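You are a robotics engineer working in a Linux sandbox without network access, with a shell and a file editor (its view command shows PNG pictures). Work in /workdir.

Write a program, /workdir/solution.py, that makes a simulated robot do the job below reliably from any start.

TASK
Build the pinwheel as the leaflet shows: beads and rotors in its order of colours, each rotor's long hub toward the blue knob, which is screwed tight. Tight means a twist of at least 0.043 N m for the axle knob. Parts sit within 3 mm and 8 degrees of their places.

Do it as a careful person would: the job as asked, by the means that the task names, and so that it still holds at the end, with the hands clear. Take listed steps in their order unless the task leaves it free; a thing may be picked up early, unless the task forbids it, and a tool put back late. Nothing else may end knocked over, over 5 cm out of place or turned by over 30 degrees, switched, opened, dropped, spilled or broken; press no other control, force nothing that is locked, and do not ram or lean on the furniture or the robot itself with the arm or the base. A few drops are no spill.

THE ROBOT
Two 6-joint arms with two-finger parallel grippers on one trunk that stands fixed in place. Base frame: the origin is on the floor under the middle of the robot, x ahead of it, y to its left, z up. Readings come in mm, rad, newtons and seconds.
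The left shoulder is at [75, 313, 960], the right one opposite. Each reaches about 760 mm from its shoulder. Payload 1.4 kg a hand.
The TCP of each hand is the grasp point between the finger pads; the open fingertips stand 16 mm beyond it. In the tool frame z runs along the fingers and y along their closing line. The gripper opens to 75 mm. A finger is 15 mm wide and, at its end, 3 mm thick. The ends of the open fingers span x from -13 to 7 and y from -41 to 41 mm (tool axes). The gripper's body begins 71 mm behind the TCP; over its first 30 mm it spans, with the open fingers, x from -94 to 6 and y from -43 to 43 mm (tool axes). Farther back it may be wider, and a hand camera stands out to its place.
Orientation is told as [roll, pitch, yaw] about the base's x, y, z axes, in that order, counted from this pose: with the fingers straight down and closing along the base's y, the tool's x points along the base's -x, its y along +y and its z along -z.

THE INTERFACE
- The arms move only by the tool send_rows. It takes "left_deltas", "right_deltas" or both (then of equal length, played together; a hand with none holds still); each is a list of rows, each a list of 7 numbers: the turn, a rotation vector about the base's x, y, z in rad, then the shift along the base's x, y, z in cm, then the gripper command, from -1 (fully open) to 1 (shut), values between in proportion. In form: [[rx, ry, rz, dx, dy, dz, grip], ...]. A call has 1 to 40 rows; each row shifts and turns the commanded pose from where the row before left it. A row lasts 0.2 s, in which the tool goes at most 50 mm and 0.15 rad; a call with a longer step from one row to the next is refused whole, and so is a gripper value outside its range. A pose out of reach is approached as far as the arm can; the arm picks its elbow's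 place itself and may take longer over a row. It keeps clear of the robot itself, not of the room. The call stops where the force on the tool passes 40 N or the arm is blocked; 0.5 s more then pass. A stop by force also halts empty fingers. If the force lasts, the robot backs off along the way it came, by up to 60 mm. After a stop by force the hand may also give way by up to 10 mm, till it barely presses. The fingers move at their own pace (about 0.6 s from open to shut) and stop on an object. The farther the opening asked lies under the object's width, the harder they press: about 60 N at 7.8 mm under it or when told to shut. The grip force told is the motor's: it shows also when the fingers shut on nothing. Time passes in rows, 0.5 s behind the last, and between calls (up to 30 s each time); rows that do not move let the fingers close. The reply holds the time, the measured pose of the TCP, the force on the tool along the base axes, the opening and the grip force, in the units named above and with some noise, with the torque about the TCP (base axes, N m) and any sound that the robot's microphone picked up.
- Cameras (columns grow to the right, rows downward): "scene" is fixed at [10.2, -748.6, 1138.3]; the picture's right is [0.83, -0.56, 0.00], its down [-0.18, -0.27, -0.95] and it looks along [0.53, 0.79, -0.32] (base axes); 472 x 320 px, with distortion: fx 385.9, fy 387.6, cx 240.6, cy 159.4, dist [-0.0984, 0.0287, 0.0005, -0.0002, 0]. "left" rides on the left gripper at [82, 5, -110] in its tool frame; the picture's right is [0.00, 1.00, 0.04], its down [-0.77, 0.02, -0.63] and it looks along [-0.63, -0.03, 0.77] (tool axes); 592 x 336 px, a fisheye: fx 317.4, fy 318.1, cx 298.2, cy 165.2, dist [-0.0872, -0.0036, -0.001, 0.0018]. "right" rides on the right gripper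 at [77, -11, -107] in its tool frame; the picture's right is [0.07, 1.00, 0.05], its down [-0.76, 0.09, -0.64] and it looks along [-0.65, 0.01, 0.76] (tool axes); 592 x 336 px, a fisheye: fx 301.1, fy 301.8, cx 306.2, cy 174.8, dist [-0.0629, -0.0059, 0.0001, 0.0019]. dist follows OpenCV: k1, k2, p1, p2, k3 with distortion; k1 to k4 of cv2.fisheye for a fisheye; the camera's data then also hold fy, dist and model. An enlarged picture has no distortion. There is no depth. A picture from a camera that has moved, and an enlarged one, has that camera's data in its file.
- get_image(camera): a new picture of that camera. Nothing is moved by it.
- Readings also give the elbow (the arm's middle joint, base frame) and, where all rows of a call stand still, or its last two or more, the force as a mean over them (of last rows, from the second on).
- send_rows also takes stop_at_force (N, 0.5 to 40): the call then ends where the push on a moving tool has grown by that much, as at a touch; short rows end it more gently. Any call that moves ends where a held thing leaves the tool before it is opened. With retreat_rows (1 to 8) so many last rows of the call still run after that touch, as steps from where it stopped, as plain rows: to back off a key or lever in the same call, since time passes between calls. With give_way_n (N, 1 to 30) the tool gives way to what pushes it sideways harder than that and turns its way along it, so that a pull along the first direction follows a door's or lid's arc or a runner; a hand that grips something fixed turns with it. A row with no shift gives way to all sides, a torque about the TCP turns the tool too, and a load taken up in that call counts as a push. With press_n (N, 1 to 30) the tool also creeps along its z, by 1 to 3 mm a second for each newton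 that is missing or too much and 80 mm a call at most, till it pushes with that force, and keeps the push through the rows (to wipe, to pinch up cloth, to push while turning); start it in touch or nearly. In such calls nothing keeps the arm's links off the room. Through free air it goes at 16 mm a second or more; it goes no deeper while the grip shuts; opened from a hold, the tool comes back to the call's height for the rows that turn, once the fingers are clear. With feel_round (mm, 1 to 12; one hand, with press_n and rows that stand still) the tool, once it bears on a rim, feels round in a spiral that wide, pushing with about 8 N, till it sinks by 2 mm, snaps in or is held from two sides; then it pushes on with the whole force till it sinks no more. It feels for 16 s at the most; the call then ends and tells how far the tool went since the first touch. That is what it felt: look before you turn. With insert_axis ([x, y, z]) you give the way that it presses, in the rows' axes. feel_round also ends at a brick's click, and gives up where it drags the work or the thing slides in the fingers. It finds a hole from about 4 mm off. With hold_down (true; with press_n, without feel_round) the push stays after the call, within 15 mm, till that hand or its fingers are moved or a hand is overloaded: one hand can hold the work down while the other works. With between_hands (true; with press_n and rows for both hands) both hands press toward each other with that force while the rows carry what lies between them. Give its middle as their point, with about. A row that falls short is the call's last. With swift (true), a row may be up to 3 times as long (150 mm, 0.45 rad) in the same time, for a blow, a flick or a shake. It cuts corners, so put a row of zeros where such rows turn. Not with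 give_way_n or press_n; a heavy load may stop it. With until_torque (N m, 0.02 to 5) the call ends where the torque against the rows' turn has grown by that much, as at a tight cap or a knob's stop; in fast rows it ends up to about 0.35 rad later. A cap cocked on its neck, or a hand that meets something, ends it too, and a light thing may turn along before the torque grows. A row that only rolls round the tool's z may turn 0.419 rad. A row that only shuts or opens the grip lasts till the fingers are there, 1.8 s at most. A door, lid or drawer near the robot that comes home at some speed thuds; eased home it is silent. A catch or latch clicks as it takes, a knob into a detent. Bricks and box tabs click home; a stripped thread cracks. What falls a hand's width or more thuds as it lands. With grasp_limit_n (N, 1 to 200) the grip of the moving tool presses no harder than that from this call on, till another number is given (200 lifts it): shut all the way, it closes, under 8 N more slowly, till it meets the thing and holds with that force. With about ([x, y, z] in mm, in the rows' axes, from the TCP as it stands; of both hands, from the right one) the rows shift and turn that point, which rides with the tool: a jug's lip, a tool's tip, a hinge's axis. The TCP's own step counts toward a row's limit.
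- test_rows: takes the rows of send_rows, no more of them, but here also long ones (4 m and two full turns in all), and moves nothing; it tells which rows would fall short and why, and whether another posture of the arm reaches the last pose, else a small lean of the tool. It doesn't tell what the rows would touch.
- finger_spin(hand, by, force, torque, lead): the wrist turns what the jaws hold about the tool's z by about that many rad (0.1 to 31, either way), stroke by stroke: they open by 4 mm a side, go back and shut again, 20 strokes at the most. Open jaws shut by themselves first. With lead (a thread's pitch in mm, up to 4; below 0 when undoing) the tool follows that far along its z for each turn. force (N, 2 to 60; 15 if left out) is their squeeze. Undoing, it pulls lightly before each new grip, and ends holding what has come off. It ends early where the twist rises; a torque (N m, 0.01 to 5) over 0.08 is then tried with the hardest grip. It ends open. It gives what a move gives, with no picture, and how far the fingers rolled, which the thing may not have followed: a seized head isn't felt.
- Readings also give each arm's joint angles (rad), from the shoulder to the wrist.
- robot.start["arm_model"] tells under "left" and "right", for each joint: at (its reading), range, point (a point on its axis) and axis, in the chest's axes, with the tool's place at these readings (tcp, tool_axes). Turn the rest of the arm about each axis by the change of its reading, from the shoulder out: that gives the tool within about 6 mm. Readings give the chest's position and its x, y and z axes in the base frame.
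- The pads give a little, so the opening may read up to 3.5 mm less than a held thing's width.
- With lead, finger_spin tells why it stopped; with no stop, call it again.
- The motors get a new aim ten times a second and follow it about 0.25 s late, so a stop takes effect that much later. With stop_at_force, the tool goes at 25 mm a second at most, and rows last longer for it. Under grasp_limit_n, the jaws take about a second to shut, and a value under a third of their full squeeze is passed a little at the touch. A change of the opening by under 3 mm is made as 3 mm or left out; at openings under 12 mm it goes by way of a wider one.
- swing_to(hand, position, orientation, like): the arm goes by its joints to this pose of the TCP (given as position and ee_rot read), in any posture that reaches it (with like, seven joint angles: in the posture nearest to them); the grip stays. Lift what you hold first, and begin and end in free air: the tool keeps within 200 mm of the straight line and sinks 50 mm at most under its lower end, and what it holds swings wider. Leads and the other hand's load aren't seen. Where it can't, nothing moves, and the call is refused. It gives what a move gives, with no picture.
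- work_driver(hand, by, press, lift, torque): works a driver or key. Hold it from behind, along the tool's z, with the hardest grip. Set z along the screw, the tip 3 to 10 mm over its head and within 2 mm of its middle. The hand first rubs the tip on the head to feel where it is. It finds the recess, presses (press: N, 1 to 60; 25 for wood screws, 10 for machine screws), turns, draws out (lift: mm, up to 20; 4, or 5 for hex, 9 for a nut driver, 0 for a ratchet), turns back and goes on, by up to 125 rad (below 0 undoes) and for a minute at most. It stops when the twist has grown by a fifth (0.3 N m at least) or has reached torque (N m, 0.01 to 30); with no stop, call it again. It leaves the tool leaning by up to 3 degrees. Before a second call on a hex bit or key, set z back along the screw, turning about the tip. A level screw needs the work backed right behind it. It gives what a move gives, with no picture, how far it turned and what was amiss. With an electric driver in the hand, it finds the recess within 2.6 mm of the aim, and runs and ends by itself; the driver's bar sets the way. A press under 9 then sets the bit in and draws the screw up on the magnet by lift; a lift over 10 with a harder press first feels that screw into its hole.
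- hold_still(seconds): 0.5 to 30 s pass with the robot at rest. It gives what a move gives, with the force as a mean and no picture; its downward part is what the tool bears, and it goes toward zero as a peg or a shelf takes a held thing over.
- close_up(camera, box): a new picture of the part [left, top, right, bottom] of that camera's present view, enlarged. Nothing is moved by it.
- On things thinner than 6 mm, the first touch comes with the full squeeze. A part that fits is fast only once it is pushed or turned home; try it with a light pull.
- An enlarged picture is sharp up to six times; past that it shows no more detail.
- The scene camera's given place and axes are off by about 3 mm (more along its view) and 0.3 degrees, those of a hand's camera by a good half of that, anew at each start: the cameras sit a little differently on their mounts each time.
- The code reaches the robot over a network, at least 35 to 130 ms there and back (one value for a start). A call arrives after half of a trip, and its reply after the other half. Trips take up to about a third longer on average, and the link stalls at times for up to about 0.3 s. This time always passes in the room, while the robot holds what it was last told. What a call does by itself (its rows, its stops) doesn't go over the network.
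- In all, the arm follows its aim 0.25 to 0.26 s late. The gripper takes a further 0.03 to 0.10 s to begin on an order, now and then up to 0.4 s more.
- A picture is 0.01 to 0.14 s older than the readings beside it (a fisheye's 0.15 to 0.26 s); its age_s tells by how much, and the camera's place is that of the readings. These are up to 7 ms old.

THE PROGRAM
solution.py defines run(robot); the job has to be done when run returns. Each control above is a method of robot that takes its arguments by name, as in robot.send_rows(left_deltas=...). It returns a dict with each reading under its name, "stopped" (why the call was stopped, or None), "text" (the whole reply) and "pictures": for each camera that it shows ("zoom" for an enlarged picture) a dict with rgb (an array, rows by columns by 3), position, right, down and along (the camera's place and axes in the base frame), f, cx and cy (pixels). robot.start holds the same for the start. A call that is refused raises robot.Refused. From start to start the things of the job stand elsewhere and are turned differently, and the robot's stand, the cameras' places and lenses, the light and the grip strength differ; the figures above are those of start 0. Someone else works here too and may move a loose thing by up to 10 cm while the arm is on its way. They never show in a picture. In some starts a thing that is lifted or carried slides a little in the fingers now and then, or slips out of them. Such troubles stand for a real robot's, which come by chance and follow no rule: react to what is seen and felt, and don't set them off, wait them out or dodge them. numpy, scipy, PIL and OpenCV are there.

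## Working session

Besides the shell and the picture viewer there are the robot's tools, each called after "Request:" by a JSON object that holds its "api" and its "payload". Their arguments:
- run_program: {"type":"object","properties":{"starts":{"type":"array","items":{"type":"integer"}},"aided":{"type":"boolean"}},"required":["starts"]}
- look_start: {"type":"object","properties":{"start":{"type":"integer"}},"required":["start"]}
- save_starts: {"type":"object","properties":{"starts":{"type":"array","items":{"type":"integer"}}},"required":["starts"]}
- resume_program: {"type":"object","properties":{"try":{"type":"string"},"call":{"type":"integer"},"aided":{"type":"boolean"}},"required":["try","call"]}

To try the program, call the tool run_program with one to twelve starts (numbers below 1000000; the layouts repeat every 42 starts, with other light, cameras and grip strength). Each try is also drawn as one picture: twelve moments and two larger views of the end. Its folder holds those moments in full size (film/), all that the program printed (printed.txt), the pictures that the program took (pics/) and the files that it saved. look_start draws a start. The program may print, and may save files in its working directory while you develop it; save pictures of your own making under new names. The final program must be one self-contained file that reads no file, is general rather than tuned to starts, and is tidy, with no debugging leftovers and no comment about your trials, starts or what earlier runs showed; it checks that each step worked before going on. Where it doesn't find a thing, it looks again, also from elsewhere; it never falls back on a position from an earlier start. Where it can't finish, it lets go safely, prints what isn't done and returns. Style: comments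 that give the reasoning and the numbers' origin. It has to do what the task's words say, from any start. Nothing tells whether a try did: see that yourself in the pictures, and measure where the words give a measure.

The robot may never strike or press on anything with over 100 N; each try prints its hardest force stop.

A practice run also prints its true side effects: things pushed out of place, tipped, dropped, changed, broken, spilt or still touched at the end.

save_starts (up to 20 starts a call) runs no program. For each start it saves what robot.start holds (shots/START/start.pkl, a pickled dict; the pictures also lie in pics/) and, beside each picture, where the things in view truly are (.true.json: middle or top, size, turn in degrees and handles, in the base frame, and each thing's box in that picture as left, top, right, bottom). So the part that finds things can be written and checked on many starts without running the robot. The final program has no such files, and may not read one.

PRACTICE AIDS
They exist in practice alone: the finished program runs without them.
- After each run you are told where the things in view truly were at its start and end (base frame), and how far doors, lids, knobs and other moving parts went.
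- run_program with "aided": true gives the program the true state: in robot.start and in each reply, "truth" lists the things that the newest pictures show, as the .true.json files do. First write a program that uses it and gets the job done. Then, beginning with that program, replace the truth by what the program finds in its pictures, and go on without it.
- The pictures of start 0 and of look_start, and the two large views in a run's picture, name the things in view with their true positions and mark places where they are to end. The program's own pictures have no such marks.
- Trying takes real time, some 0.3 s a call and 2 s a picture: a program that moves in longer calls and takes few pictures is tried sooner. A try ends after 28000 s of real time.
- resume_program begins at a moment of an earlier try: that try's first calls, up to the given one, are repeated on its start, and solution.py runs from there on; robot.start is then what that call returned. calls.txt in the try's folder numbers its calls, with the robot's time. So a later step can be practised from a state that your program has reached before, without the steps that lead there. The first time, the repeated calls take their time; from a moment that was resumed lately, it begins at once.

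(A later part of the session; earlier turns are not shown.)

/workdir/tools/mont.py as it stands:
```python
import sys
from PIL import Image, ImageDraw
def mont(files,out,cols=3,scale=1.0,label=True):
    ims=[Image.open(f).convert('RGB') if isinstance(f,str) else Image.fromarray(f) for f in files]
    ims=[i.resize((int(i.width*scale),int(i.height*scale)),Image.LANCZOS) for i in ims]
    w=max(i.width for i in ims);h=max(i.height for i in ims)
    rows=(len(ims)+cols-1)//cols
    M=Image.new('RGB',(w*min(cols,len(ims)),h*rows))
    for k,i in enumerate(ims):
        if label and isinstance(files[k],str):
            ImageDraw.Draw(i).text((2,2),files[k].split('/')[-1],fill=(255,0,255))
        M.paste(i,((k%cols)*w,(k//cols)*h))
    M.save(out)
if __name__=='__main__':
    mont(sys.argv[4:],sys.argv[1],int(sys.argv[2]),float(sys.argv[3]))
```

View /workdir/v/a.png

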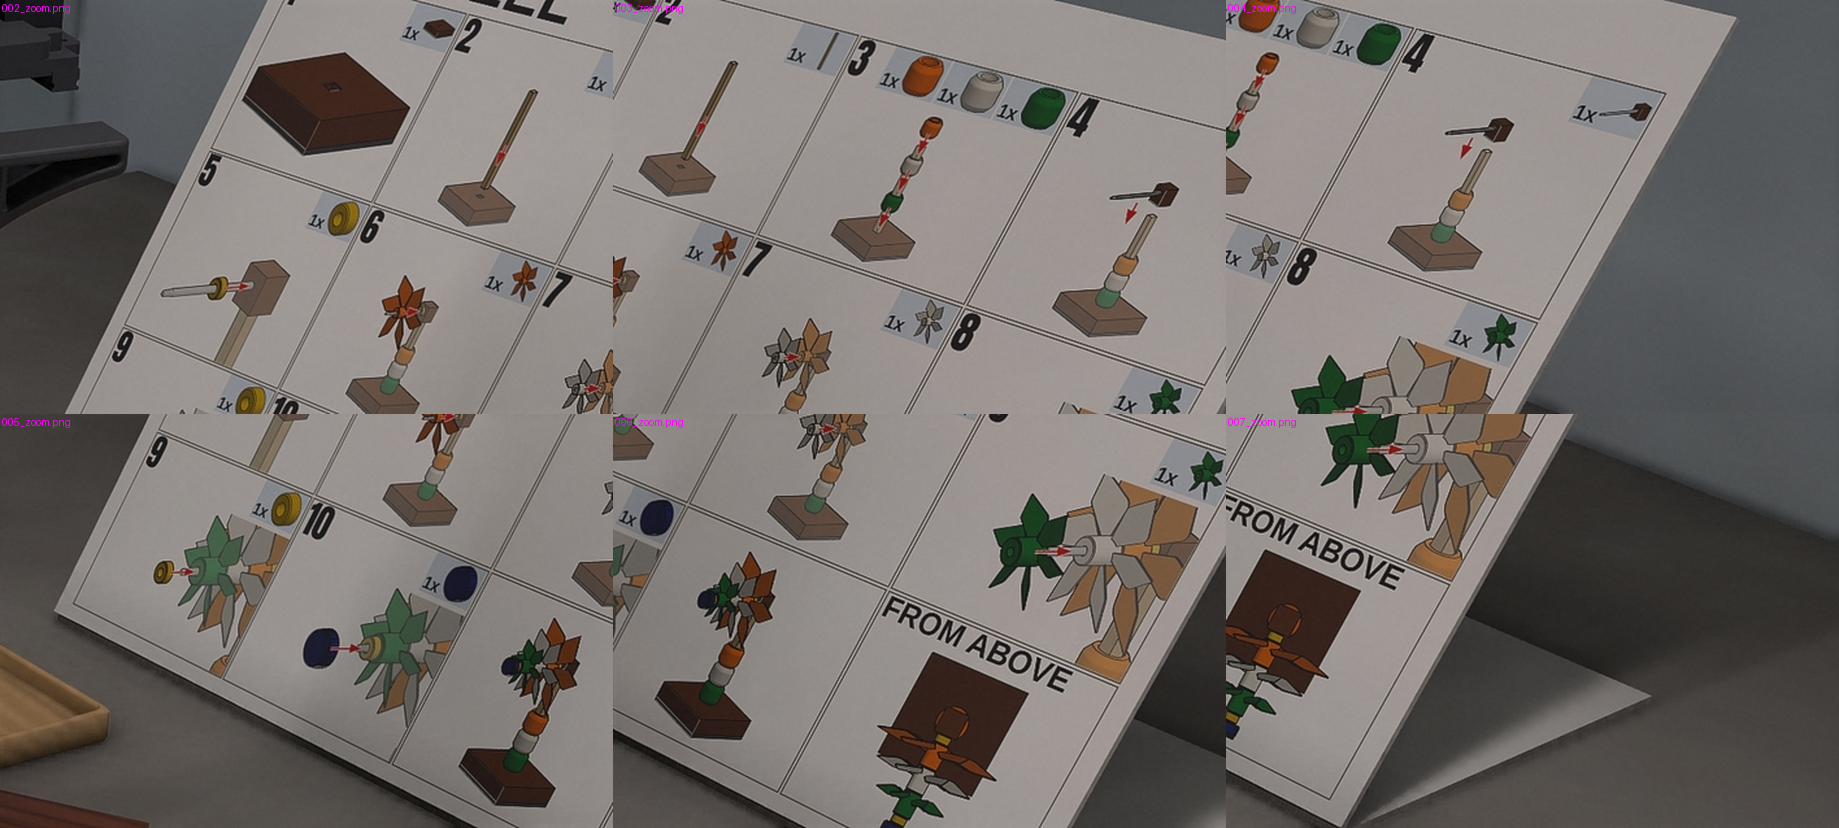

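View /workdir/v/b.png

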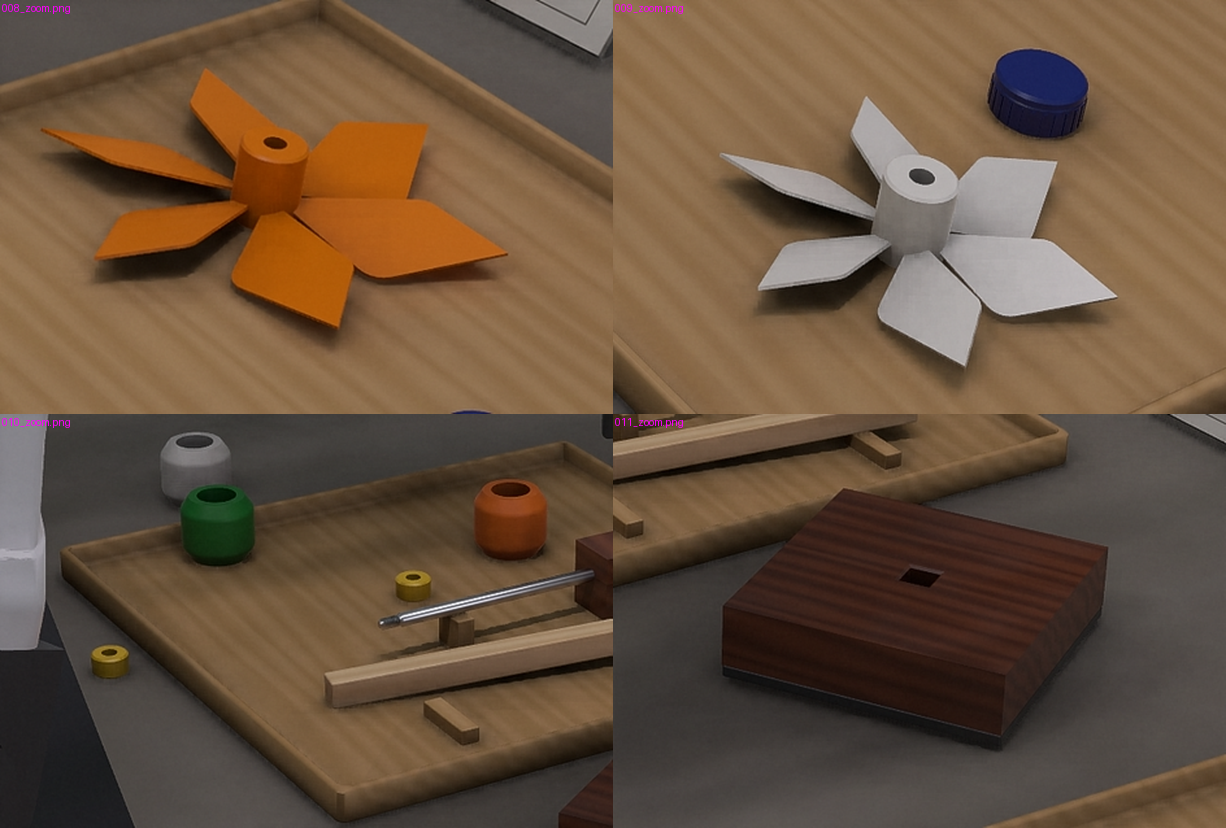

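View /workdir/v/c.png

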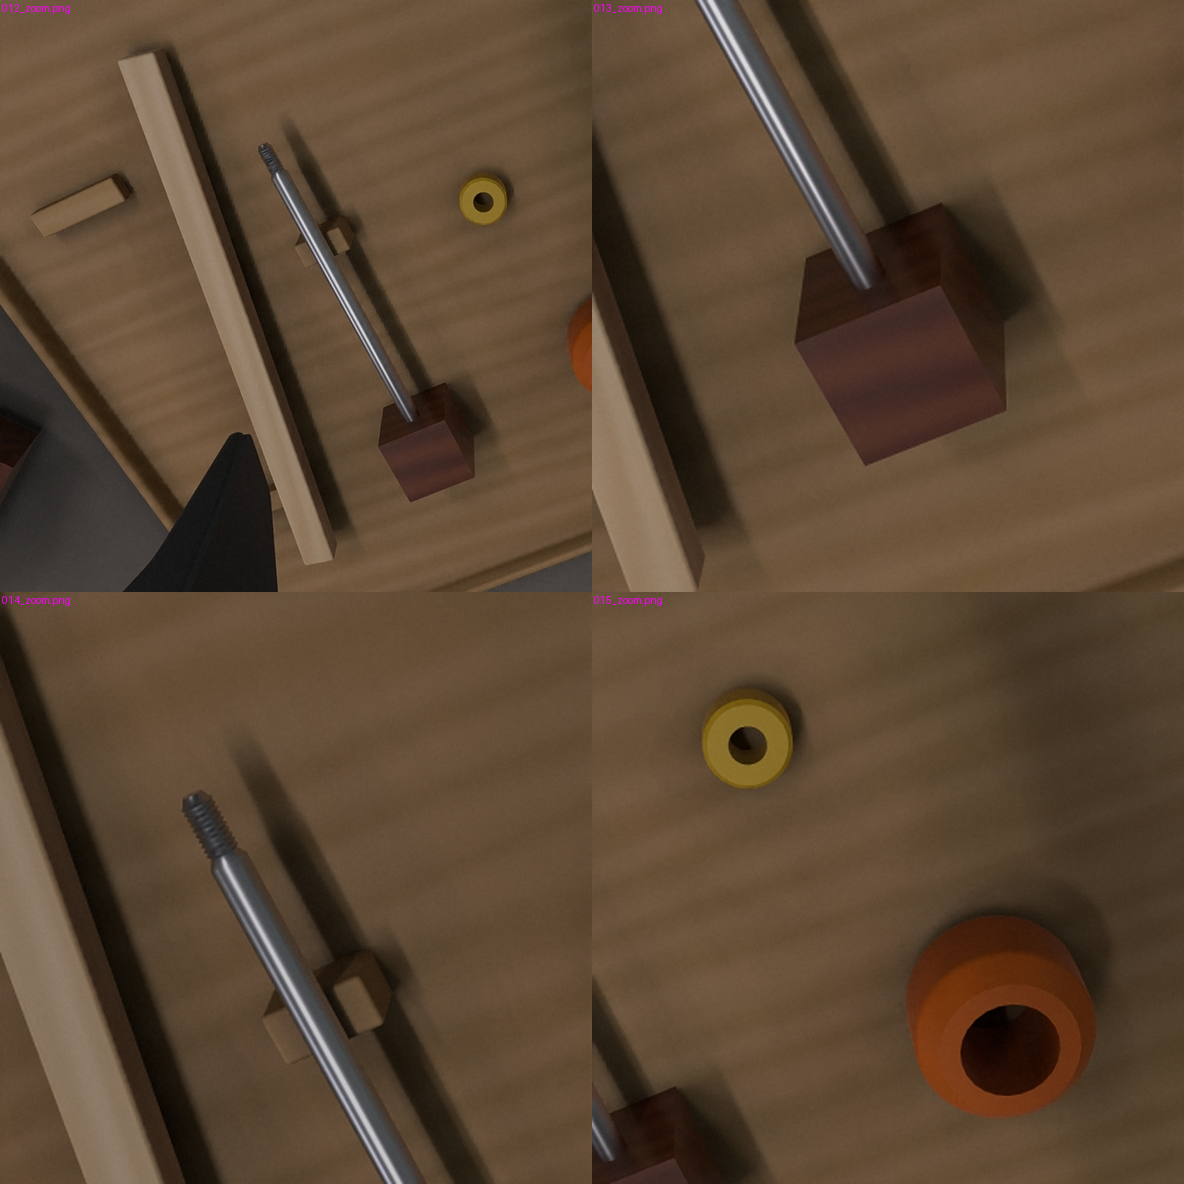

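```bash
cd /workdir; python3 - <<'EOF'
import pickle,sys
sys.path.insert(0,'tools')
from mont import mont
S=[pickle.load(open(f'shots/{s}/start.pkl','rb')) for s in range(20)]
mont([s['pictures']['scene']['rgb'] for s in S],'v/a.png',4,1)
import numpy as np
np.set_printoptions(precision=2,suppress=True)
for i,s in enumerate(S):
    p=s['pictures']['scene']; print(i,p['position'],p['along'],p['f'],p['rgb'].shape,s['left_position'],s['right_position'],s['pictures']['left']['f'],s['pictures']['left']['rgb'].shape)
EOF
```

```text
0 [  10.2 -748.6 1138.3] [ 0.53  0.79 -0.32] 385.9 (320, 472, 3) [237.0, 488.5, 1005.8] [258.8, -86.0, 1025.1] 317.4 (336, 592, 3)
1 [  56.3 -862.  1250.4] [ 0.25  0.84 -0.49] 401.5 (320, 472, 3) [327.1, 224.9, 970.4] [320.6, -93.2, 970.8] 304.6 (336, 592, 3)
2 [  251.3 -1038.1  1078.7] [ 0.2   0.95 -0.26] 399.1 (320, 472, 3) [304.4, 142.5, 964.7] [293.8, -158.5, 996.6] 310.9 (336, 592, 3)
3 [ 166.6 -894.3 1151.4] [ 0.32  0.88 -0.34] 374.9 (320, 472, 3) [343.6, 199.0, 974.6] [300.9, -145.2, 974.8] 298.6 (336, 592, 3)
4 [ 310.9 -803.4 1130.1] [ 0.16  0.93 -0.32] 373.0 (320, 472, 3) [302.2, 257.2, 1011.8] [269.7, -56.7, 971.4] 298.0 (336, 592, 3)
5 [ 291.4 -780.1 1274. ] [ 0.24  0.83 -0.49] 339.9 (320, 472, 3) [353.1, 350.8, 964.9] [273.1, 13.5, 965.0] 316.7 (336, 592, 3)
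6 [  69.7 -938.8 1194.5] [ 0.4   0.81 -0.43] 331.2 (320, 472, 3) [315.9, 109.1, 960.7] [355.7, -171.6, 960.8] 336.6 (336, 592, 3)
7 [ 206.3 -901.2 1262.6] [ 0.27  0.85 -0.45] 382.4 (320, 472, 3) [310.2, 123.8, 969.4] [317.7, -102.5, 969.7] 293.4 (336, 592, 3)
8 [ -94.4 -913.2 1107.8] [ 0.55  0.78 -0.3 ] 373.7 (320, 472, 3) [283.7, 425.5, 968.7] [347.6, -191.1, 971.7] 320.4 (336, 592, 3)
9 [  216.7 -1213.5  1288. ] [ 0.18  0.92 -0.36] 417.8 (320, 472, 3) [325.6, 222.8, 969.1] [268.9, -57.6, 969.1] 315.2 (336, 592, 3)
10 [  42.3 -208.5 1837.4] [ 0.33  0.22 -0.92] 413.7 (320, 472, 3) [313.5, 121.2, 975.6] [269.4, -447.4, 975.4] 313.0 (336, 592, 3)
11 [  72.  -974.6 1190.2] [ 0.36  0.84 -0.41] 398.5 (320, 472, 3) [319.7, 95.9, 966.0] [339.3, -201.8, 965.6] 297.9 (336, 592, 3)
12 [  -91.4 -1006.7  1067.7] [ 0.49  0.84 -0.25] 413.7 (320, 472, 3) [267.1, 54.6, 1012.5] [287.1, -170.2, 1020.6] 291.1 (336, 592, 3)
13 [-551.3 -671.1 2215.5] [ 0.49  0.37 -0.79] 409.6 (320, 472, 3) [346.0, 190.5, 960.7] [305.2, -136.2, 961.0] 320.0 (336, 592, 3)
14 [ 130.4 -951.4 1103.2] [ 0.21  0.94 -0.28] 407.1 (320, 472, 3) [253.5, 102.1, 1010.1] [265.3, -62.4, 962.2] 321.1 (336, 592, 3)
15 [ -66.1 -359.3 2095.3] [ 0.3   0.2  -0.93] 405.5 (320, 472, 3) [323.2, 90.8, 959.1] [331.0, -214.7, 959.3] 314.4 (336, 592, 3)
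16 [ 171.2 -220.6 1775.3] [ 0.2   0.19 -0.96] 312.3 (320, 472, 3) [348.8, 186.0, 964.3] [281.8, -429.4, 963.9] 289.8 (336, 592, 3)
17 [  143.1 -1164.6  1180.4] [ 0.24  0.93 -0.27] 413.7 (320, 472, 3) [295.0, 264.4, 962.6] [301.1, -386.1, 963.3] 334.7 (336, 592, 3)
18 [ -445.7 -1289.6  1449. ] [ 0.51  0.79 -0.34] 422.0 (320, 472, 3) [324.9, 225.6, 965.9] [294.5, -404.4, 962.8] 321.6 (336, 592, 3)
19 [  49.4 -863.5 1126.8] [ 0.39  0.86 -0.32] 377.5 (320, 472, 3) [314.6, 242.3, 974.7] [262.7, -73.9, 975.1] 314.8 (336, 592, 3)
```

View /workdir/v/a.png

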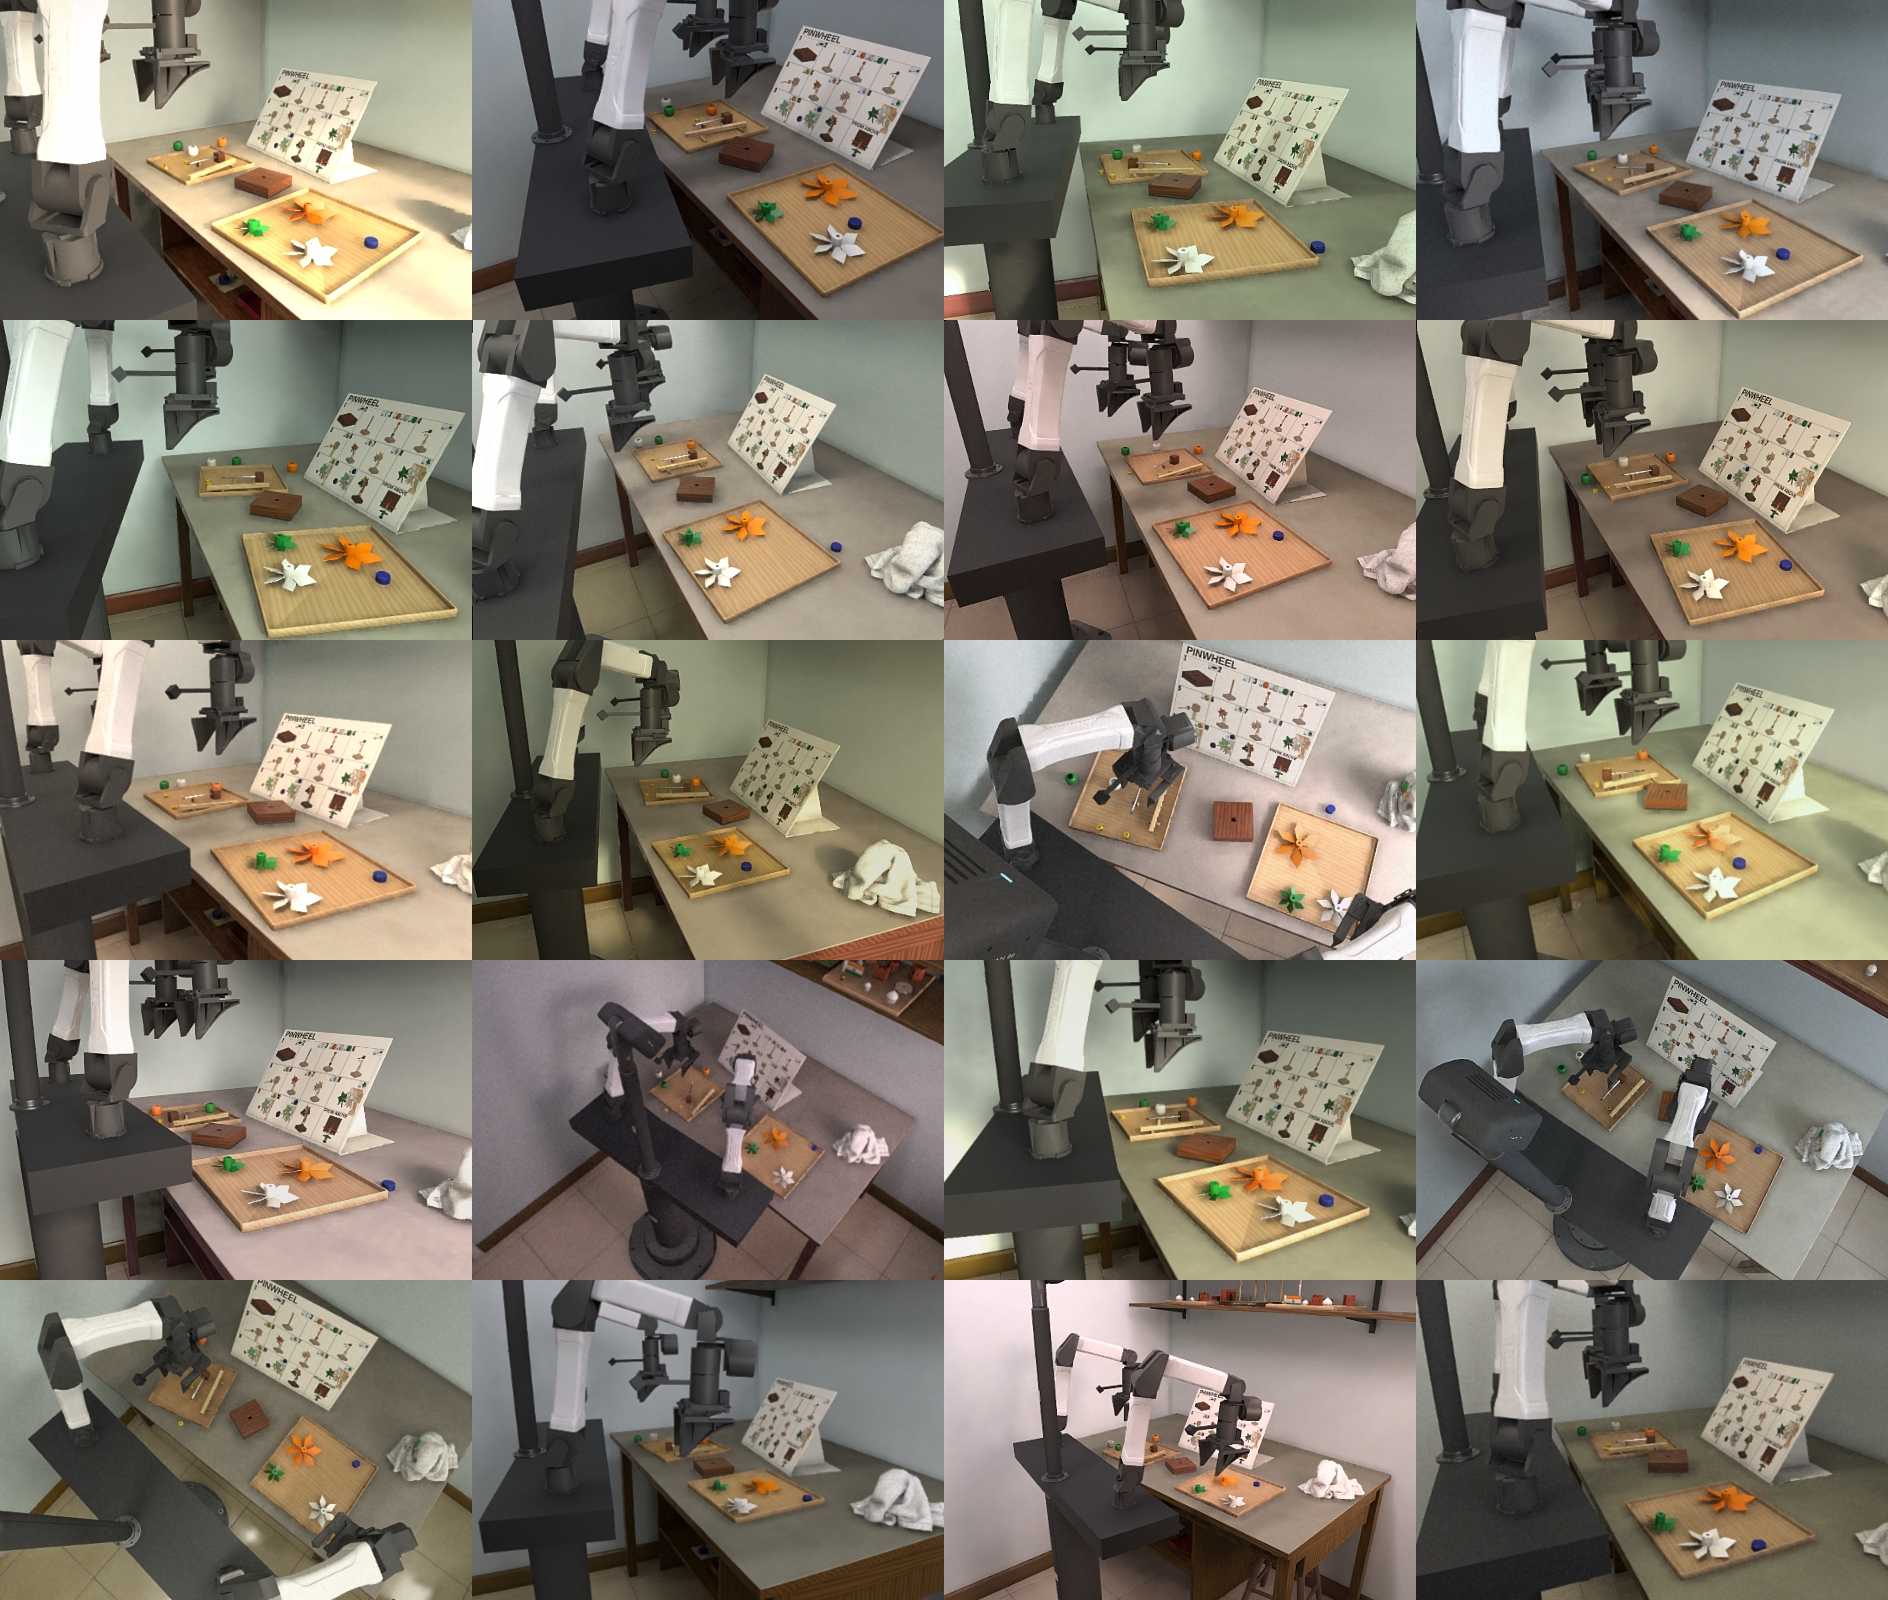

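```bash
cd /workdir; cat > tools/truth.py <<'EOF'
import json
def things(s):
    seen={}
    for c in ['scene','left','right']:
        for t in json.load(open(f'/workdir/shots/{s}/pics/000_{c}.true.json'))['things']:
            seen[(t['name'],tuple(t['centre']))]=t
    return [seen[k] for k in sorted(seen)]
EOF
python3 - <<'EOF'
import sys; sys.path.insert(0,'/workdir/tools')
from truth import things
for s in range(20):
    T=things(s)
    def g(n,f=False): return ' '.join('(%d,%d,%d%s)'%(*t['centre'],(' y%d t%d'%(t['yaw'],t['tilt']) if f else (' T%d'%t['tilt'] if t['tilt']>2 else ''))) for t in T if t['name']==n)
    print(s,'F',g('pinwheel foot',1),'S',g('square stick',1),[t['size'][2] for t in T if t['name']=='square stick'],'A',g('axle block',1),'sp',g('axle spacer'),'K',g('axle knob'),'L',g('pinwheel leaflet',1), [t['name'] for t in T if t['tilt']>2 and t['name'] not in('square stick','axle block')])
EOF
```

```text
0 F (577,-6,760 y-73 t0) S (519,154,761 y106 t90) [186.0] A (531,223,763 y-85 t91) sp (415,263,754) (489,265,754) K (570,-360,757) L  []
1 F (411,-30,757 y-44 t0) S (382,133,757 y93 t87) [187.0] A (382,176,762 y-76 t90) sp (209,195,746) (350,224,751) K (514,-351,754) L (713,53,874 y-73 t0) []
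2 F (418,-98,752 y151 t0) S (402,34,754 y81 t90) [183.0] A (374,96,756 y68 t90) sp (232,99,741) (264,37,746) K (612,-459,743) L  []
3 F (527,-79,762 y-138 t0) S (484,90,765 y-75 t90) [180.0] A (452,151,768 y-109 t89) sp (336,220,756) (369,117,756) K (594,-391,758) L  []
4 F (524,51,759 y148 t0) S (446,201,761 y89 t90) [181.0] A (470,267,763 y-93 t90) sp (363,250,753) (364,288,753) K (634,-292,755) L  []
5 F (485,85,751 y-21 t0) S (477,258,753 y-81 t90) [180.0] A (476,310,755 y-80 t90) sp (383,347,745) (395,279,745) K (745,-259,743) L  []
6 F (553,-158,747 y-84 t0) S (528,5,747 y97 t87) [183.0] A (505,89,751 y-66 t90) sp (373,98,736) (503,37,741) K (570,-444,743) L  []
7 F (587,-46,756 y-60 t0) S (462,116,757 y88 t87) [179.0] A (464,168,762 y-81 t89) sp (316,118,745) (350,114,751) K (650,-360,753) L  []
8 F (571,-159,758 y-23 t0) S (462,-7,759 y79 t93) [189.0] A (479,72,763 y-92 t89) sp (372,46,752) (404,171,752) K (506,-560,754) L (768,-140,875 y-91 t0) []
9 F (560,-10,756 y-159 t0) S (448,166,758 y-97 t90) [189.0] A (424,236,760 y-103 t91) sp (323,210,750) (355,305,750) K (522,-345,752) L  []
10 F (465,-66,763 y-148 t0) S (401,138,764 y-71 t90) [188.0] A (385,205,766 y-71 t90) sp (244,237,756) (269,160,756) K (658,-280,754) L (720,64,879 y-80 t0) []
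11 F (475,-106,753 y62 t0) S (427,45,752 y-78 t87) [185.0] A (422,93,756 y84 t90) sp (327,61,746) (394,173,746) K (477,-443,749) L (750,-107,870 y-92 t0) ['pinwheel rotor']
12 F (379,-117,753 y127 t0) S (407,47,755 y95 t90) [182.0] A (393,108,758 y94 t89) sp (304,114,747) (370,194,747) K (520,-536,744) L (664,-142,870 y-90 t0) []
13 F (459,-72,748 y-82 t0) S (419,102,747 y93 t87) [179.0] A (431,186,751 y120 t91) sp (282,213,737) (337,168,742) K (507,-442,744) L (729,-10,865 y-106 t0) []
14 F (399,-72,749 y-38 t0) S (351,112,751 y97 t90) [187.0] A (349,178,754 y-83 t89) sp (223,254,743) (270,128,743) K (537,-370,745) L (685,27,866 y-76 t0) []
15 F (451,-118,746 y-157 t0) S (388,49,748 y84 t90) [187.0] A (390,115,750 y-97 t91) sp (320,83,740) (324,206,740) K (478,-448,742) L (693,-100,863 y-96 t0) []
16 F (478,0,751 y163 t0) S (461,167,754 y111 t90) [181.0] A (444,216,757 y-72 t89) sp (303,165,740) (430,241,746) K (612,-370,748) L (757,43,869 y-79 t0) []
17 F (503,67,750 y95 t0) S (492,257,754 y106 t90) [180.0] A (454,331,757 y89 t88) sp (359,327,745) (392,293,745) K (678,-240,746) L  []
18 F (512,55,753 y167 t0) S (460,211,756 y100 t90) [176.0] A (473,275,758 y-80 t89) sp (325,201,742) (392,243,747) K (659,-249,750) L  []
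19 F (461,12,762 y-25 t0) S (425,149,764 y83 t90) [183.0] A (438,208,766 y-97 t90) sp (341,203,756) (358,231,756) K (430,-423,758) L  ['pinwheel rotor']
```

```bash
cd /workdir; cat > solution.py <<'EOF'
import numpy as np, pickle, time
from scipy.spatial.transform import Rotation as Rot
R0=np.diag([-1.,1,-1])
LOG=[]
def run(robot):
    st=robot.start
    def call(name,**k):
        t=time.time()
        r=getattr(robot,name)(**k)
        LOG.append((name,k,{a:b for a,b in r.items() if a!='pictures'},list(r['pictures'].keys()) if r.get('pictures') else [],time.time()-t))
        return r
    h='left'
    cmd=np.array(st[h+'_position'])
    def mv(d,n=1,z=0,rot=(0,0,0)):
        nonlocal cmd
        d=np.array(d,float)
        r=call('send_rows',left_deltas=[[*(np.array(rot)/n),*(d/10/n),-1]]*n+[[0,0,0,0,0,0,-1]]*z)
        cmd=cmd+d
        print(r['time_s'],'cmd',cmd.round(1),'err',(np.array(r[h+'_position'])-cmd).round(1),r[h+'_ee_rot'],r[h+'_joint angles'],r[h+'_wrist_force'],r['stopped'],round(LOG[-1][-1],2))
        return r
    r=mv([0,0,0]); print(r['text']); print(r.keys(), r['pictures'].keys())
    mv([0,0,0],5)
    mv([60,0,-60],6)
    mv([0,0,0],5)
    for ax in range(3):
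        for sg in (1,-1):
            for i in range(10):
                d=np.zeros(3); d[ax]=sg*1.0
                mv(d)
    mv([0,-80,0],5); mv([0,80,0],5); mv([0,0,50],5); mv([0,0,-50],5); mv([50,0,0],5); mv([-50,0,0],5)
    r=call('hold_still',seconds=3); print(r['text'])
    r=call('get_image',camera='left'); print(r['text'], LOG[-1][-1])
    r=call('test_rows',left_deltas=[[0,-1.57,0,0,0,0,-1],[0,0,-1.2,0,0,0,-1]]); print(r)
    mv([0,0,0],40)
    pickle.dump(LOG,open('log.pkl','wb'))
EOF
```

```text
(no output)
```

Request:
{"api": "run_program", "payload": {"starts": [1]}}

```text
start 1: the program ran to its end; ended at 72 s after 74 calls; force stops 0; side effects: none; picture: runs/004_start1/film.png
truly, at the start (base frame, mm): pinwheel foot middle [411.0, -30.0, 757.0], turned -44.0 degrees; square stick middle [382.0, 133.0, 757.0], turned 93.0 degrees; axle block middle [382.0, 176.0, 762.0], turned -76.0 degrees; pinwheel rotor middle [527.0, -226.0, 760.0], turned 8.0 degrees; large bead middle [407.0, 261.0, 761.0], turned -143.0 degrees; pinwheel rotor middle [446.0, -392.0, 760.0], turned -55.0 degrees; large bead middle [283.0, 374.0, 756.0], turned 47.0 degrees; pinwheel rotor middle [361.0, -264.0, 760.0], turned -94.0 degrees; large bead middle [277.0, 292.0, 761.0], turned 120.0 degrees; axle spacer middle [209.0, 195.0, 746.0], turned 92.0 degrees; axle spacer middle [350.0, 224.0, 751.0], turned 178.0 degrees; axle knob middle [514.0, -351.0, 754.0], turned -178.0 degrees; stick parts tray middle [369.0, 200.0, 752.0], turned -76.0 degrees; rotor tray middle [486.0, -308.0, 749.0], turned -79.0 degrees; pinwheel leaflet middle [713.0, 53.0, 874.0], turned -73.0 degrees
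truly, at the end (base frame, mm): pinwheel foot middle [411.0, -30.0, 757.0], turned -44.0 degrees; square stick middle [382.0, 133.0, 757.0], turned 93.0 degrees; axle block middle [382.0, 176.0, 762.0], turned -76.0 degrees; pinwheel rotor middle [527.0, -226.0, 760.0], turned 8.0 degrees; large bead middle [407.0, 261.0, 761.0], turned -143.0 degrees; pinwheel rotor middle [446.0, -392.0, 760.0], turned -55.0 degrees; large bead middle [283.0, 374.0, 756.0], turned 47.0 degrees; pinwheel rotor middle [361.0, -264.0, 760.0], turned -94.0 degrees; large bead middle [277.0, 292.0, 761.0], turned 120.0 degrees; axle spacer middle [209.0, 195.0, 746.0], turned 92.0 degrees; axle spacer middle [350.0, 224.0, 751.0], turned 178.0 degrees; axle knob middle [514.0, -351.0, 754.0], turned -178.0 degrees; stick parts tray middle [369.0, 200.0, 752.0], turned -76.0 degrees; rotor tray middle [486.0, -308.0, 749.0], turned -79.0 degrees; pinwheel leaflet middle [713.0, 53.0, 874.0], turned -73.0 degrees
224.9 911.4] err [0.  0.6 1.3] [0.007, -0.009, -0.017] [0.204, 0.426, 0.0, 1.573, 1.136, 1.58, 0.185] [-0.1, -0.3, 2.2] None 0.48
50.9 cmd [387.1 224.9 910.4] err [0.3 0.6 2.3] [0.007, -0.011, -0.017] [0.204, 0.426, 0.0, 1.573, 1.134, 1.58, 0.185] [0.5, 0.0, 1.2] None 0.45
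52.5 cmd [387.1 144.9 910.4] err [ 1.4 -1.4  0.2] [-0.002, -0.019, -0.025] [0.401, 0.517, 0.0, 1.443, 1.162, 1.576, 0.377] [-5.3, 2.5, -0.6] None 0.98
54.0 cmd [387.1 224.9 910.4] err [-2.2 -0.4 -0.4] [0.009, 0.0, 0.005] [0.206, 0.429, 0.0, 1.581, 1.134, 1.58, 0.211] [4.2, -1.3, 0.8] None 0.96
55.6 cmd [387.1 224.9 960.4] err [ 2.2 -0.5 -2.4] [0.005, -0.016, 0.0] [0.204, 0.41, 0.0, 1.412, 1.306, 1.58, 0.202] [0.5, 0.8, -1.4] None 1.19
57.1 cmd [387.1 224.9 910.4] err [-3.4  0.4  2.2] [0.009, -0.002, -0.001] [0.204, 0.419, 0.0, 1.583, 1.138, 1.58, 0.202] [-0.3, -0.2, 1.1] None 1.01
58.7 cmd [437.1 224.9 910.4] err [ 1.5 -2.2 -0.1] [0.005, -0.024, -0.002] [0.185, 0.618, 0.0, 1.286, 1.215, 1.58, 0.183] [-4.5, 0.7, -0.5] None 0.98
60.2 cmd [387.1 224.9 910.4] err [-2.1  1.4 -0.9] [0.011, 0.005, -0.017] [0.202, 0.435, 0.0, 1.576, 1.138, 1.58, 0.187] [5.1, 0.1, -0.4] None 0.99
time_s: 63.8
left_position: [386.3, 225.8, 909.1]
left_ee_rot: [0.009, 0.0, -0.018]
left_wrist_force: [2.9, -0.9, -0.3]
left_mean force: [3.93, -0.27, -0.15]
left_moment: [-0.01, 0.02, -0.01]
left_gripper_width: 74.9
left_grip_force: 0.1
left_joint angles: [0.204, 0.435, 0.0, 1.578, 1.133, 1.58, 0.187]
left_elbow: [187.9, 273.9, 1200.0]
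right_position: [320.5, -93.1, 970.8]
right_ee_rot: [0.009, -0.002, 0.009]
right_wrist_force: [0.5, -0.9, -0.4]
right_mean force: [-0.37, -0.12, -0.21]
right_moment: [0.0, -0.01, -0.03]
right_gripper_width: 74.9
right_grip_force: 0.1
right_joint angles: [0.595, 0.365, 0.0, 1.428, 1.342, 1.564, 0.586]
right_elbow: [155.1, -236.1, 1207.0]
chest position: [-0.0, 0.2, 960.0]
chest axes: [[1.0, 0.0, 0.0], [0.0, 1.0, 0.0], [0.0, 0.0, 1.0]]
taken 0.7095749378204346
{'stopped': None, 'text': 'left hand would fall short: row 1, 2 (row 1: joint 3, 4 at its end (1 is at the shoulder); short by 1.0 mm and 0.087 rad; another posture of the arm reaches the last pose)', 'left hand would fall short': 'row 1, 2 (row 1: joint 3, 4 at its end (1 is at the shoulder); short by 1.0 mm and 0.087 rad; another posture of the arm reaches the last pose)', 'pictures': {}}
72.4 cmd [387.1 224.9 910.4] err [-0.8  0.9 -1.3] [0.009, 0.0, -0.018] [0.204, 0.435, 0.0, 1.578, 1.133, 1.58, 0.187] [4.0, -0.5, -0.5] None 4.64
```

```bash
cd /workdir; grep -E "cmd|dict_keys" runs/004_start1/printed.txt | head -66 | sed 's/, /,/g; s/,0.0,/,/; s/None//' | cut -c1-170; ls runs/004_start1 runs/004_start1/pics
```

```text
0.7 cmd [327.1 224.9 970.4] err [0.1 0.  0. ] [0.005,-0.01,-0.01] [0.243,0.176,1.67,1.288,1.58,0.232] [0.2,0.5,-0.6]  0.5
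dict_keys(['stopped','text','time_s','left_position','left_ee_rot','left_wrist_force','left_mean force','left_moment','left_gripper_width','left_grip_force','left_joint a
2.3 cmd [327.1 224.9 970.4] err [0.1 0.  0. ] [0.005,-0.01,-0.01] [0.243,0.176,1.67,1.288,1.58,0.232] [-0.6,0.4,0.1]  0.89
4.0 cmd [387.1 224.9 910.4] err [-3.3 -1.2  0.6] [0.009,-0.004,-0.002] [0.208,0.422,1.587,1.133,1.58,0.206] [-4.6,1.4,-0.4]  1.06
5.6 cmd [387.1 224.9 910.4] err [-2.7 -1.   0.6] [0.009,-0.005,-0.002] [0.208,0.422,1.587,1.129,1.58,0.206] [-3.9,0.5,-0.8]  0.86
6.3 cmd [388.1 224.9 910.4] err [-2.1 -1.3  0.2] [0.007,-0.007,-0.002] [0.208,0.426,1.58,1.129,1.58,0.206] [-3.8,0.1,-0.3]  0.63
7.1 cmd [389.1 224.9 910.4] err [-1.1 -0.3  0.7] [0.007,-0.01,-0.002] [0.204,0.429,1.574,1.131,1.58,0.202] [-5.3,0.2,0.3]  0.49
7.8 cmd [390.1 224.9 910.4] err [-0.9 -0.4  0.6] [0.007,-0.01,-0.002] [0.204,0.433,1.569,1.131,1.58,0.202] [-5.0,0.9,-1.1]  0.48
8.6 cmd [391.1 224.9 910.4] err [ 0.4 -0.5  1.1] [0.007,-0.014,-0.002] [0.202,0.438,1.559,1.131,1.58,0.201] [-4.5,0.4,-0.9]  0.47
9.3 cmd [392.1 224.9 910.4] err [-0.4 -1.   0.3] [0.007,-0.014,-0.002] [0.204,0.442,1.559,1.131,1.58,0.201] [-5.6,1.1,-0.8]  0.5
10.1 cmd [393.1 224.9 910.4] err [ 0.8 -0.9  0.7] [0.005,-0.018,-0.001] [0.202,0.445,1.55,1.131,1.58,0.201] [-4.5,1.0,-1.6]  0.48
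10.8 cmd [394.1 224.9 910.4] err [ 1.1 -0.8  0.4] [0.005,-0.018,-0.001] [0.201,0.45,1.545,1.131,1.58,0.199] [-4.7,0.2,-0.6]  0.49
11.6 cmd [395.1 224.9 910.4] err [ 0.1 -0.8  0.5] [0.005,-0.018,-0.001] [0.201,0.45,1.543,1.131,1.58,0.199] [-5.8,0.6,-1.4]  0.63
12.3 cmd [396.1 224.9 910.4] err [ 0.5 -1.3 -0.1] [0.005,-0.018,-0.001] [0.202,0.456,1.538,1.133,1.58,0.199] [-4.4,0.4,-0.1]  0.45
13.1 cmd [397.1 224.9 910.4] err [ 0.2 -0.8  0. ] [0.005,-0.018,-0.001] [0.201,0.459,1.532,1.134,1.58,0.199] [-4.3,0.8,-0.9]  0.46
13.8 cmd [396.1 224.9 910.4] err [ 1.5 -0.6  0.1] [0.005,-0.018,-0.001] [0.201,0.461,1.531,1.136,1.58,0.199] [0.3,-0.6,0.4]  0.45
14.6 cmd [395.1 224.9 910.4] err [ 1.1 -0.4 -0.6] [0.007,-0.012,-0.002] [0.201,0.459,1.536,1.136,1.58,0.199] [2.5,-1.2,0.3]  0.43
15.3 cmd [394.1 224.9 910.4] err [ 1.6 -0.3 -0.8] [0.007,-0.012,-0.002] [0.201,0.459,1.536,1.136,1.58,0.199] [3.8,-1.0,0.2]  0.46
16.1 cmd [393.1 224.9 910.4] err [ 0.6  0.2 -1.5] [0.007,-0.007,-0.002] [0.201,0.456,1.545,1.136,1.58,0.199] [3.6,-1.9,-0.3]  0.45
16.9 cmd [392.1 224.9 910.4] err [ 0.9 -0.6 -0.9] [0.007,-0.007,-0.003] [0.202,0.452,1.548,1.136,1.58,0.199] [4.6,0.0,0.2]  0.64
17.6 cmd [391.1 224.9 910.4] err [-0.1 -0.8 -1.4] [0.009,-0.004,-0.005] [0.204,0.449,1.555,1.136,1.58,0.199] [4.3,-1.2,0.7]  0.47
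18.4 cmd [390.1 224.9 910.4] err [-0.4 -0.4 -0.6] [0.009,-0.004,-0.005] [0.202,0.443,1.56,1.136,1.58,0.199] [4.2,-0.8,0.5]  0.5
19.1 cmd [389.1 224.9 910.4] err [ 0.   0.  -0.9] [0.009,-0.002,-0.003] [0.202,0.442,1.564,1.136,1.58,0.199] [5.3,-0.1,0.2]  0.46
19.9 cmd [388.1 224.9 910.4] err [-0.6 -0.1 -1. ] [0.009,-0.005] [0.204,0.438,0.0,1.571,1.134,1.58,0.199] [4.6,-0.9,0.5]  0.46
20.6 cmd [387.1 224.9 910.4] err [-1.2 -0.1 -1.2] [0.009,-0.007] [0.206,0.431,0.0,1.58,1.131,1.58,0.199] [4.6,-0.7,-0.1]  0.46
21.4 cmd [387.1 225.9 910.4] err [-1.1 -0.2 -1.4] [0.009,-0.004] [0.202,0.433,0.0,1.58,1.131,1.58,0.199] [-0.3,0.2,-1.6]  0.47
22.1 cmd [387.1 226.9 910.4] err [-0.9 -0.3 -1.4] [0.009,-0.002,-0.002] [0.201,0.431,1.581,1.129,1.58,0.199] [4.2,-1.1,0.2]  0.6
22.9 cmd [387.1 227.9 910.4] err [-0.8 -0.8 -1.3] [0.009,-0.002,-0.002] [0.199,0.431,1.581,1.131,1.58,0.197] [3.3,-0.7,-0.1]  0.44
23.6 cmd [387.1 228.9 910.4] err [-1.8 -0.7 -1.5] [0.009,-0.002] [0.197,0.428,0.0,1.587,1.129,1.58,0.195] [5.7,-0.5,-0.1]  0.5
24.4 cmd [387.1 229.9 910.4] err [-1.5 -0.5 -1.8] [0.009,0.0] [0.192,0.428,0.0,1.587,1.127,1.58,0.192] [4.8,-1.8,0.6]  0.48
25.1 cmd [387.1 230.9 910.4] err [-1.5 -1.  -1.9] [0.009,-0.002] [0.192,0.428,0.0,1.588,1.127,1.58,0.19] [3.9,-2.1,0.8]  0.47
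25.9 cmd [387.1 231.9 910.4] err [-1.2 -0.3 -1.4] [0.009,-0.002] [0.187,0.428,0.0,1.588,1.127,1.58,0.187] [2.5,-1.0,-1.1]  0.48
26.6 cmd [387.1 232.9 910.4] err [-1.5 -0.8 -1.3] [0.009,-0.002] [0.185,0.426,0.0,1.588,1.127,1.58,0.183] [4.5,-1.2,0.2]  0.48
27.4 cmd [387.1 233.9 910.4] err [-0.9 -0.3 -1.2] [0.009,-0.002,-0.002] [0.182,0.426,1.588,1.127,1.58,0.18] [1.6,-0.9,-1.5]  0.6
28.1 cmd [387.1 234.9 910.4] err [-0.8 -0.9 -1.3] [0.009,-0.002,-0.002] [0.182,0.426,1.588,1.127,1.58,0.178] [4.6,-2.7,0.2]  0.43
28.9 cmd [387.1 233.9 910.4] err [-1.  -0.1 -1.4] [0.009,-0.004] [0.182,0.426,0.0,1.59,1.127,1.58,0.178] [4.2,-0.9,0.0]  0.43
29.6 cmd [387.1 232.9 910.4] err [-1.6  0.1 -1.3] [0.009,-0.005] [0.185,0.424,0.0,1.592,1.127,1.58,0.178] [4.9,-1.0,0.2]  0.42
30.4 cmd [387.1 231.9 910.4] err [-1.9  0.3 -1.5] [0.009,-0.007] [0.187,0.424,0.0,1.592,1.127,1.58,0.18] [0.9,-0.7,-1.1]  0.44
31.1 cmd [387.1 230.9 910.4] err [-1.9  1.3 -1.5] [0.009,-0.007] [0.187,0.424,0.0,1.592,1.127,1.58,0.18] [1.8,-0.3,0.3]  0.41
31.9 cmd [387.1 229.9 910.4] err [-1.9  1.5 -1.4] [0.009,-0.011] [0.188,0.424,0.0,1.59,1.127,1.58,0.18] [0.6,0.6,-1.9]  0.43
32.6 cmd [387.1 228.9 910.4] err [-1.5  0.9 -0.9] [0.009,-0.003,-0.014] [0.194,0.426,1.587,1.127,1.58,0.18] [-1.2,0.9,-1.6]  0.61
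33.4 cmd [387.1 227.9 910.4] err [-1.4  0.5 -0.4] [0.009,-0.005,-0.016] [0.197,0.426,1.585,1.127,1.58,0.18] [-1.4,0.0,-1.8]  0.47
34.1 cmd [387.1 226.9 910.4] err [-1.4  1.5 -0.4] [0.009,-0.005,-0.016] [0.197,0.426,1.585,1.127,1.58,0.18] [-2.1,0.5,0.2]  0.44
34.9 cmd [387.1 225.9 910.4] err [-0.6  0.6  0. ] [0.007,-0.007,-0.019] [0.202,0.426,1.583,1.127,1.58,0.183] [-2.5,0.9,-3.0]  0.45
35.6 cmd [387.1 224.9 910.4] err [-0.7  0.8 -0.2] [0.007,-0.007,-0.019] [0.204,0.426,1.583,1.127,1.58,0.185] [-1.5,0.6,-0.9]  0.43
36.4 cmd [387.1 224.9 911.4] err [-0.4  0.7 -0.7] [0.007,-0.009,-0.019] [0.204,0.426,1.581,1.127,1.58,0.185] [-2.1,0.4,-1.5]  0.46
37.3 cmd [387.1 224.9 912.4] err [-0.4  1.3 -1.4] [0.007,-0.008,-0.018] [0.202,0.426,1.581,1.127,1.58,0.185] [-1.3,0.6,-1.0]  0.59
38.1 cmd [387.1 224.9 913.4] err [ 1.   0.5 -1.3] [0.007,-0.014,-0.018] [0.204,0.426,1.574,1.129,1.58,0.185] [-2.6,1.0,-1.2]  0.63
38.8 cmd [387.1 224.9 914.4] err [ 2.1  0.4 -0.5] [0.005,-0.016,-0.017] [0.204,0.426,1.567,1.134,1.58,0.185] [-2.7,1.5,-0.1]  0.44
39.6 cmd [387.1 224.9 915.4] err [ 1.7  0.3 -1.1] [0.007,-0.014,-0.018] [0.204,0.426,1.566,1.138,1.58,0.185] [-2.5,0.2,-1.3]  0.43
40.3 cmd [387.1 224.9 916.4] err [ 1.5  0.4 -1. ] [0.007,-0.014,-0.018] [0.204,0.426,1.562,1.143,1.58,0.185] [-1.9,0.1,-0.8]  0.45
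41.1 cmd [387.1 224.9 917.4] err [ 1.3  0.5 -1.9] [0.007,-0.012,-0.018] [0.204,0.424,1.562,1.143,1.58,0.185] [0.4,0.3,-0.9]  0.47
41.8 cmd [387.1 224.9 918.4] err [ 0.6  0.7 -1.7] [0.007,-0.011,-0.018] [0.204,0.424,1.559,1.15,1.58,0.185] [-0.5,0.0,-1.3]  0.44
42.6 cmd [387.1 224.9 919.4] err [ 0.1  0.6 -2. ] [0.007,-0.009,-0.017] [0.204,0.422,1.559,1.154,1.58,0.185] [1.3,-0.1,-2.4]  0.45
43.3 cmd [387.1 224.9 920.4] err [ 0.4  0.8 -2.2] [0.007,-0.009,-0.017] [0.204,0.422,1.555,1.157,1.58,0.185] [-0.2,0.5,-2.0]  0.59
44.1 cmd [387.1 224.9 919.4] err [ 0.7  0.7 -0.8] [0.007,-0.009,-0.017] [0.204,0.424,1.552,1.157,1.58,0.185] [1.0,1.1,-0.3]  0.43
44.8 cmd [387.1 224.9 918.4] err [0.8 0.7 0. ] [0.007,-0.009,-0.017] [0.204,0.424,1.553,1.157,1.58,0.185] [1.5,0.2,1.1]  0.45
45.6 cmd [387.1 224.9 917.4] err [0.4 0.8 0.4] [0.007,-0.007,-0.017] [0.204,0.424,1.555,1.155,1.58,0.185] [2.0,0.8,-0.8]  0.43
46.3 cmd [387.1 224.9 916.4] err [-0.9  0.9  0.4] [0.009,-0.003,-0.017] [0.204,0.424,1.56,1.155,1.58,0.185] [2.4,-0.3,0.2]  0.44
47.1 cmd [387.1 224.9 915.4] err [-0.9  1.6  0.8] [0.009,-0.003,-0.017] [0.202,0.424,1.562,1.152,1.58,0.185] [2.8,-0.3,1.2]  0.44
47.9 cmd [387.1 224.9 914.4] err [-0.5  1.1  1.5] [0.009,-0.005,-0.017] [0.202,0.424,1.562,1.15,1.58,0.185] [0.6,0.1,0.6]  0.53
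48.7 cmd [387.1 224.9 913.4] err [-0.8  0.8  1.4] [0.009,-0.005,-0.017] [0.204,0.424,1.566,1.147,1.58,0.185] [0.1,0.0,0.2]  0.65
49.4 cmd [387.1 224.9 912.4] err [0.1 0.7 1.9] [0.007,-0.009,-0.019] [0.204,0.426,1.566,1.143,1.58,0.185] [1.7,0.4,2.2]  0.47
50.2 cmd [387.1 224.9 911.4] err [0.  0.6 1.3] [0.007,-0.009,-0.017] [0.204,0.426,1.573,1.136,1.58,0.185] [-0.1,-0.3,2.2]  0.48
50.9 cmd [387.1 224.9 910.4] err [0.3 0.6 2.3] [0.007,-0.011,-0.017] [0.204,0.426,1.573,1.134,1.58,0.185] [0.5,0.0,1.2]  0.45
52.5 cmd [387.1 144.9 910.4] err [ 1.4 -1.4  0.2] [-0.002,-0.019,-0.025] [0.401,0.517,1.443,1.162,1.576,0.377] [-5.3,2.5,-0.6]  0.98
runs/004_start1:
calls.txt
film
film.png
log.pkl
pics
printed.txt
solution.py

runs/004_start1/pics:
000_left.json
000_left.png
000_right.json
000_right.png
000_scene.json
000_scene.png
083_left.json
083_left.png
```

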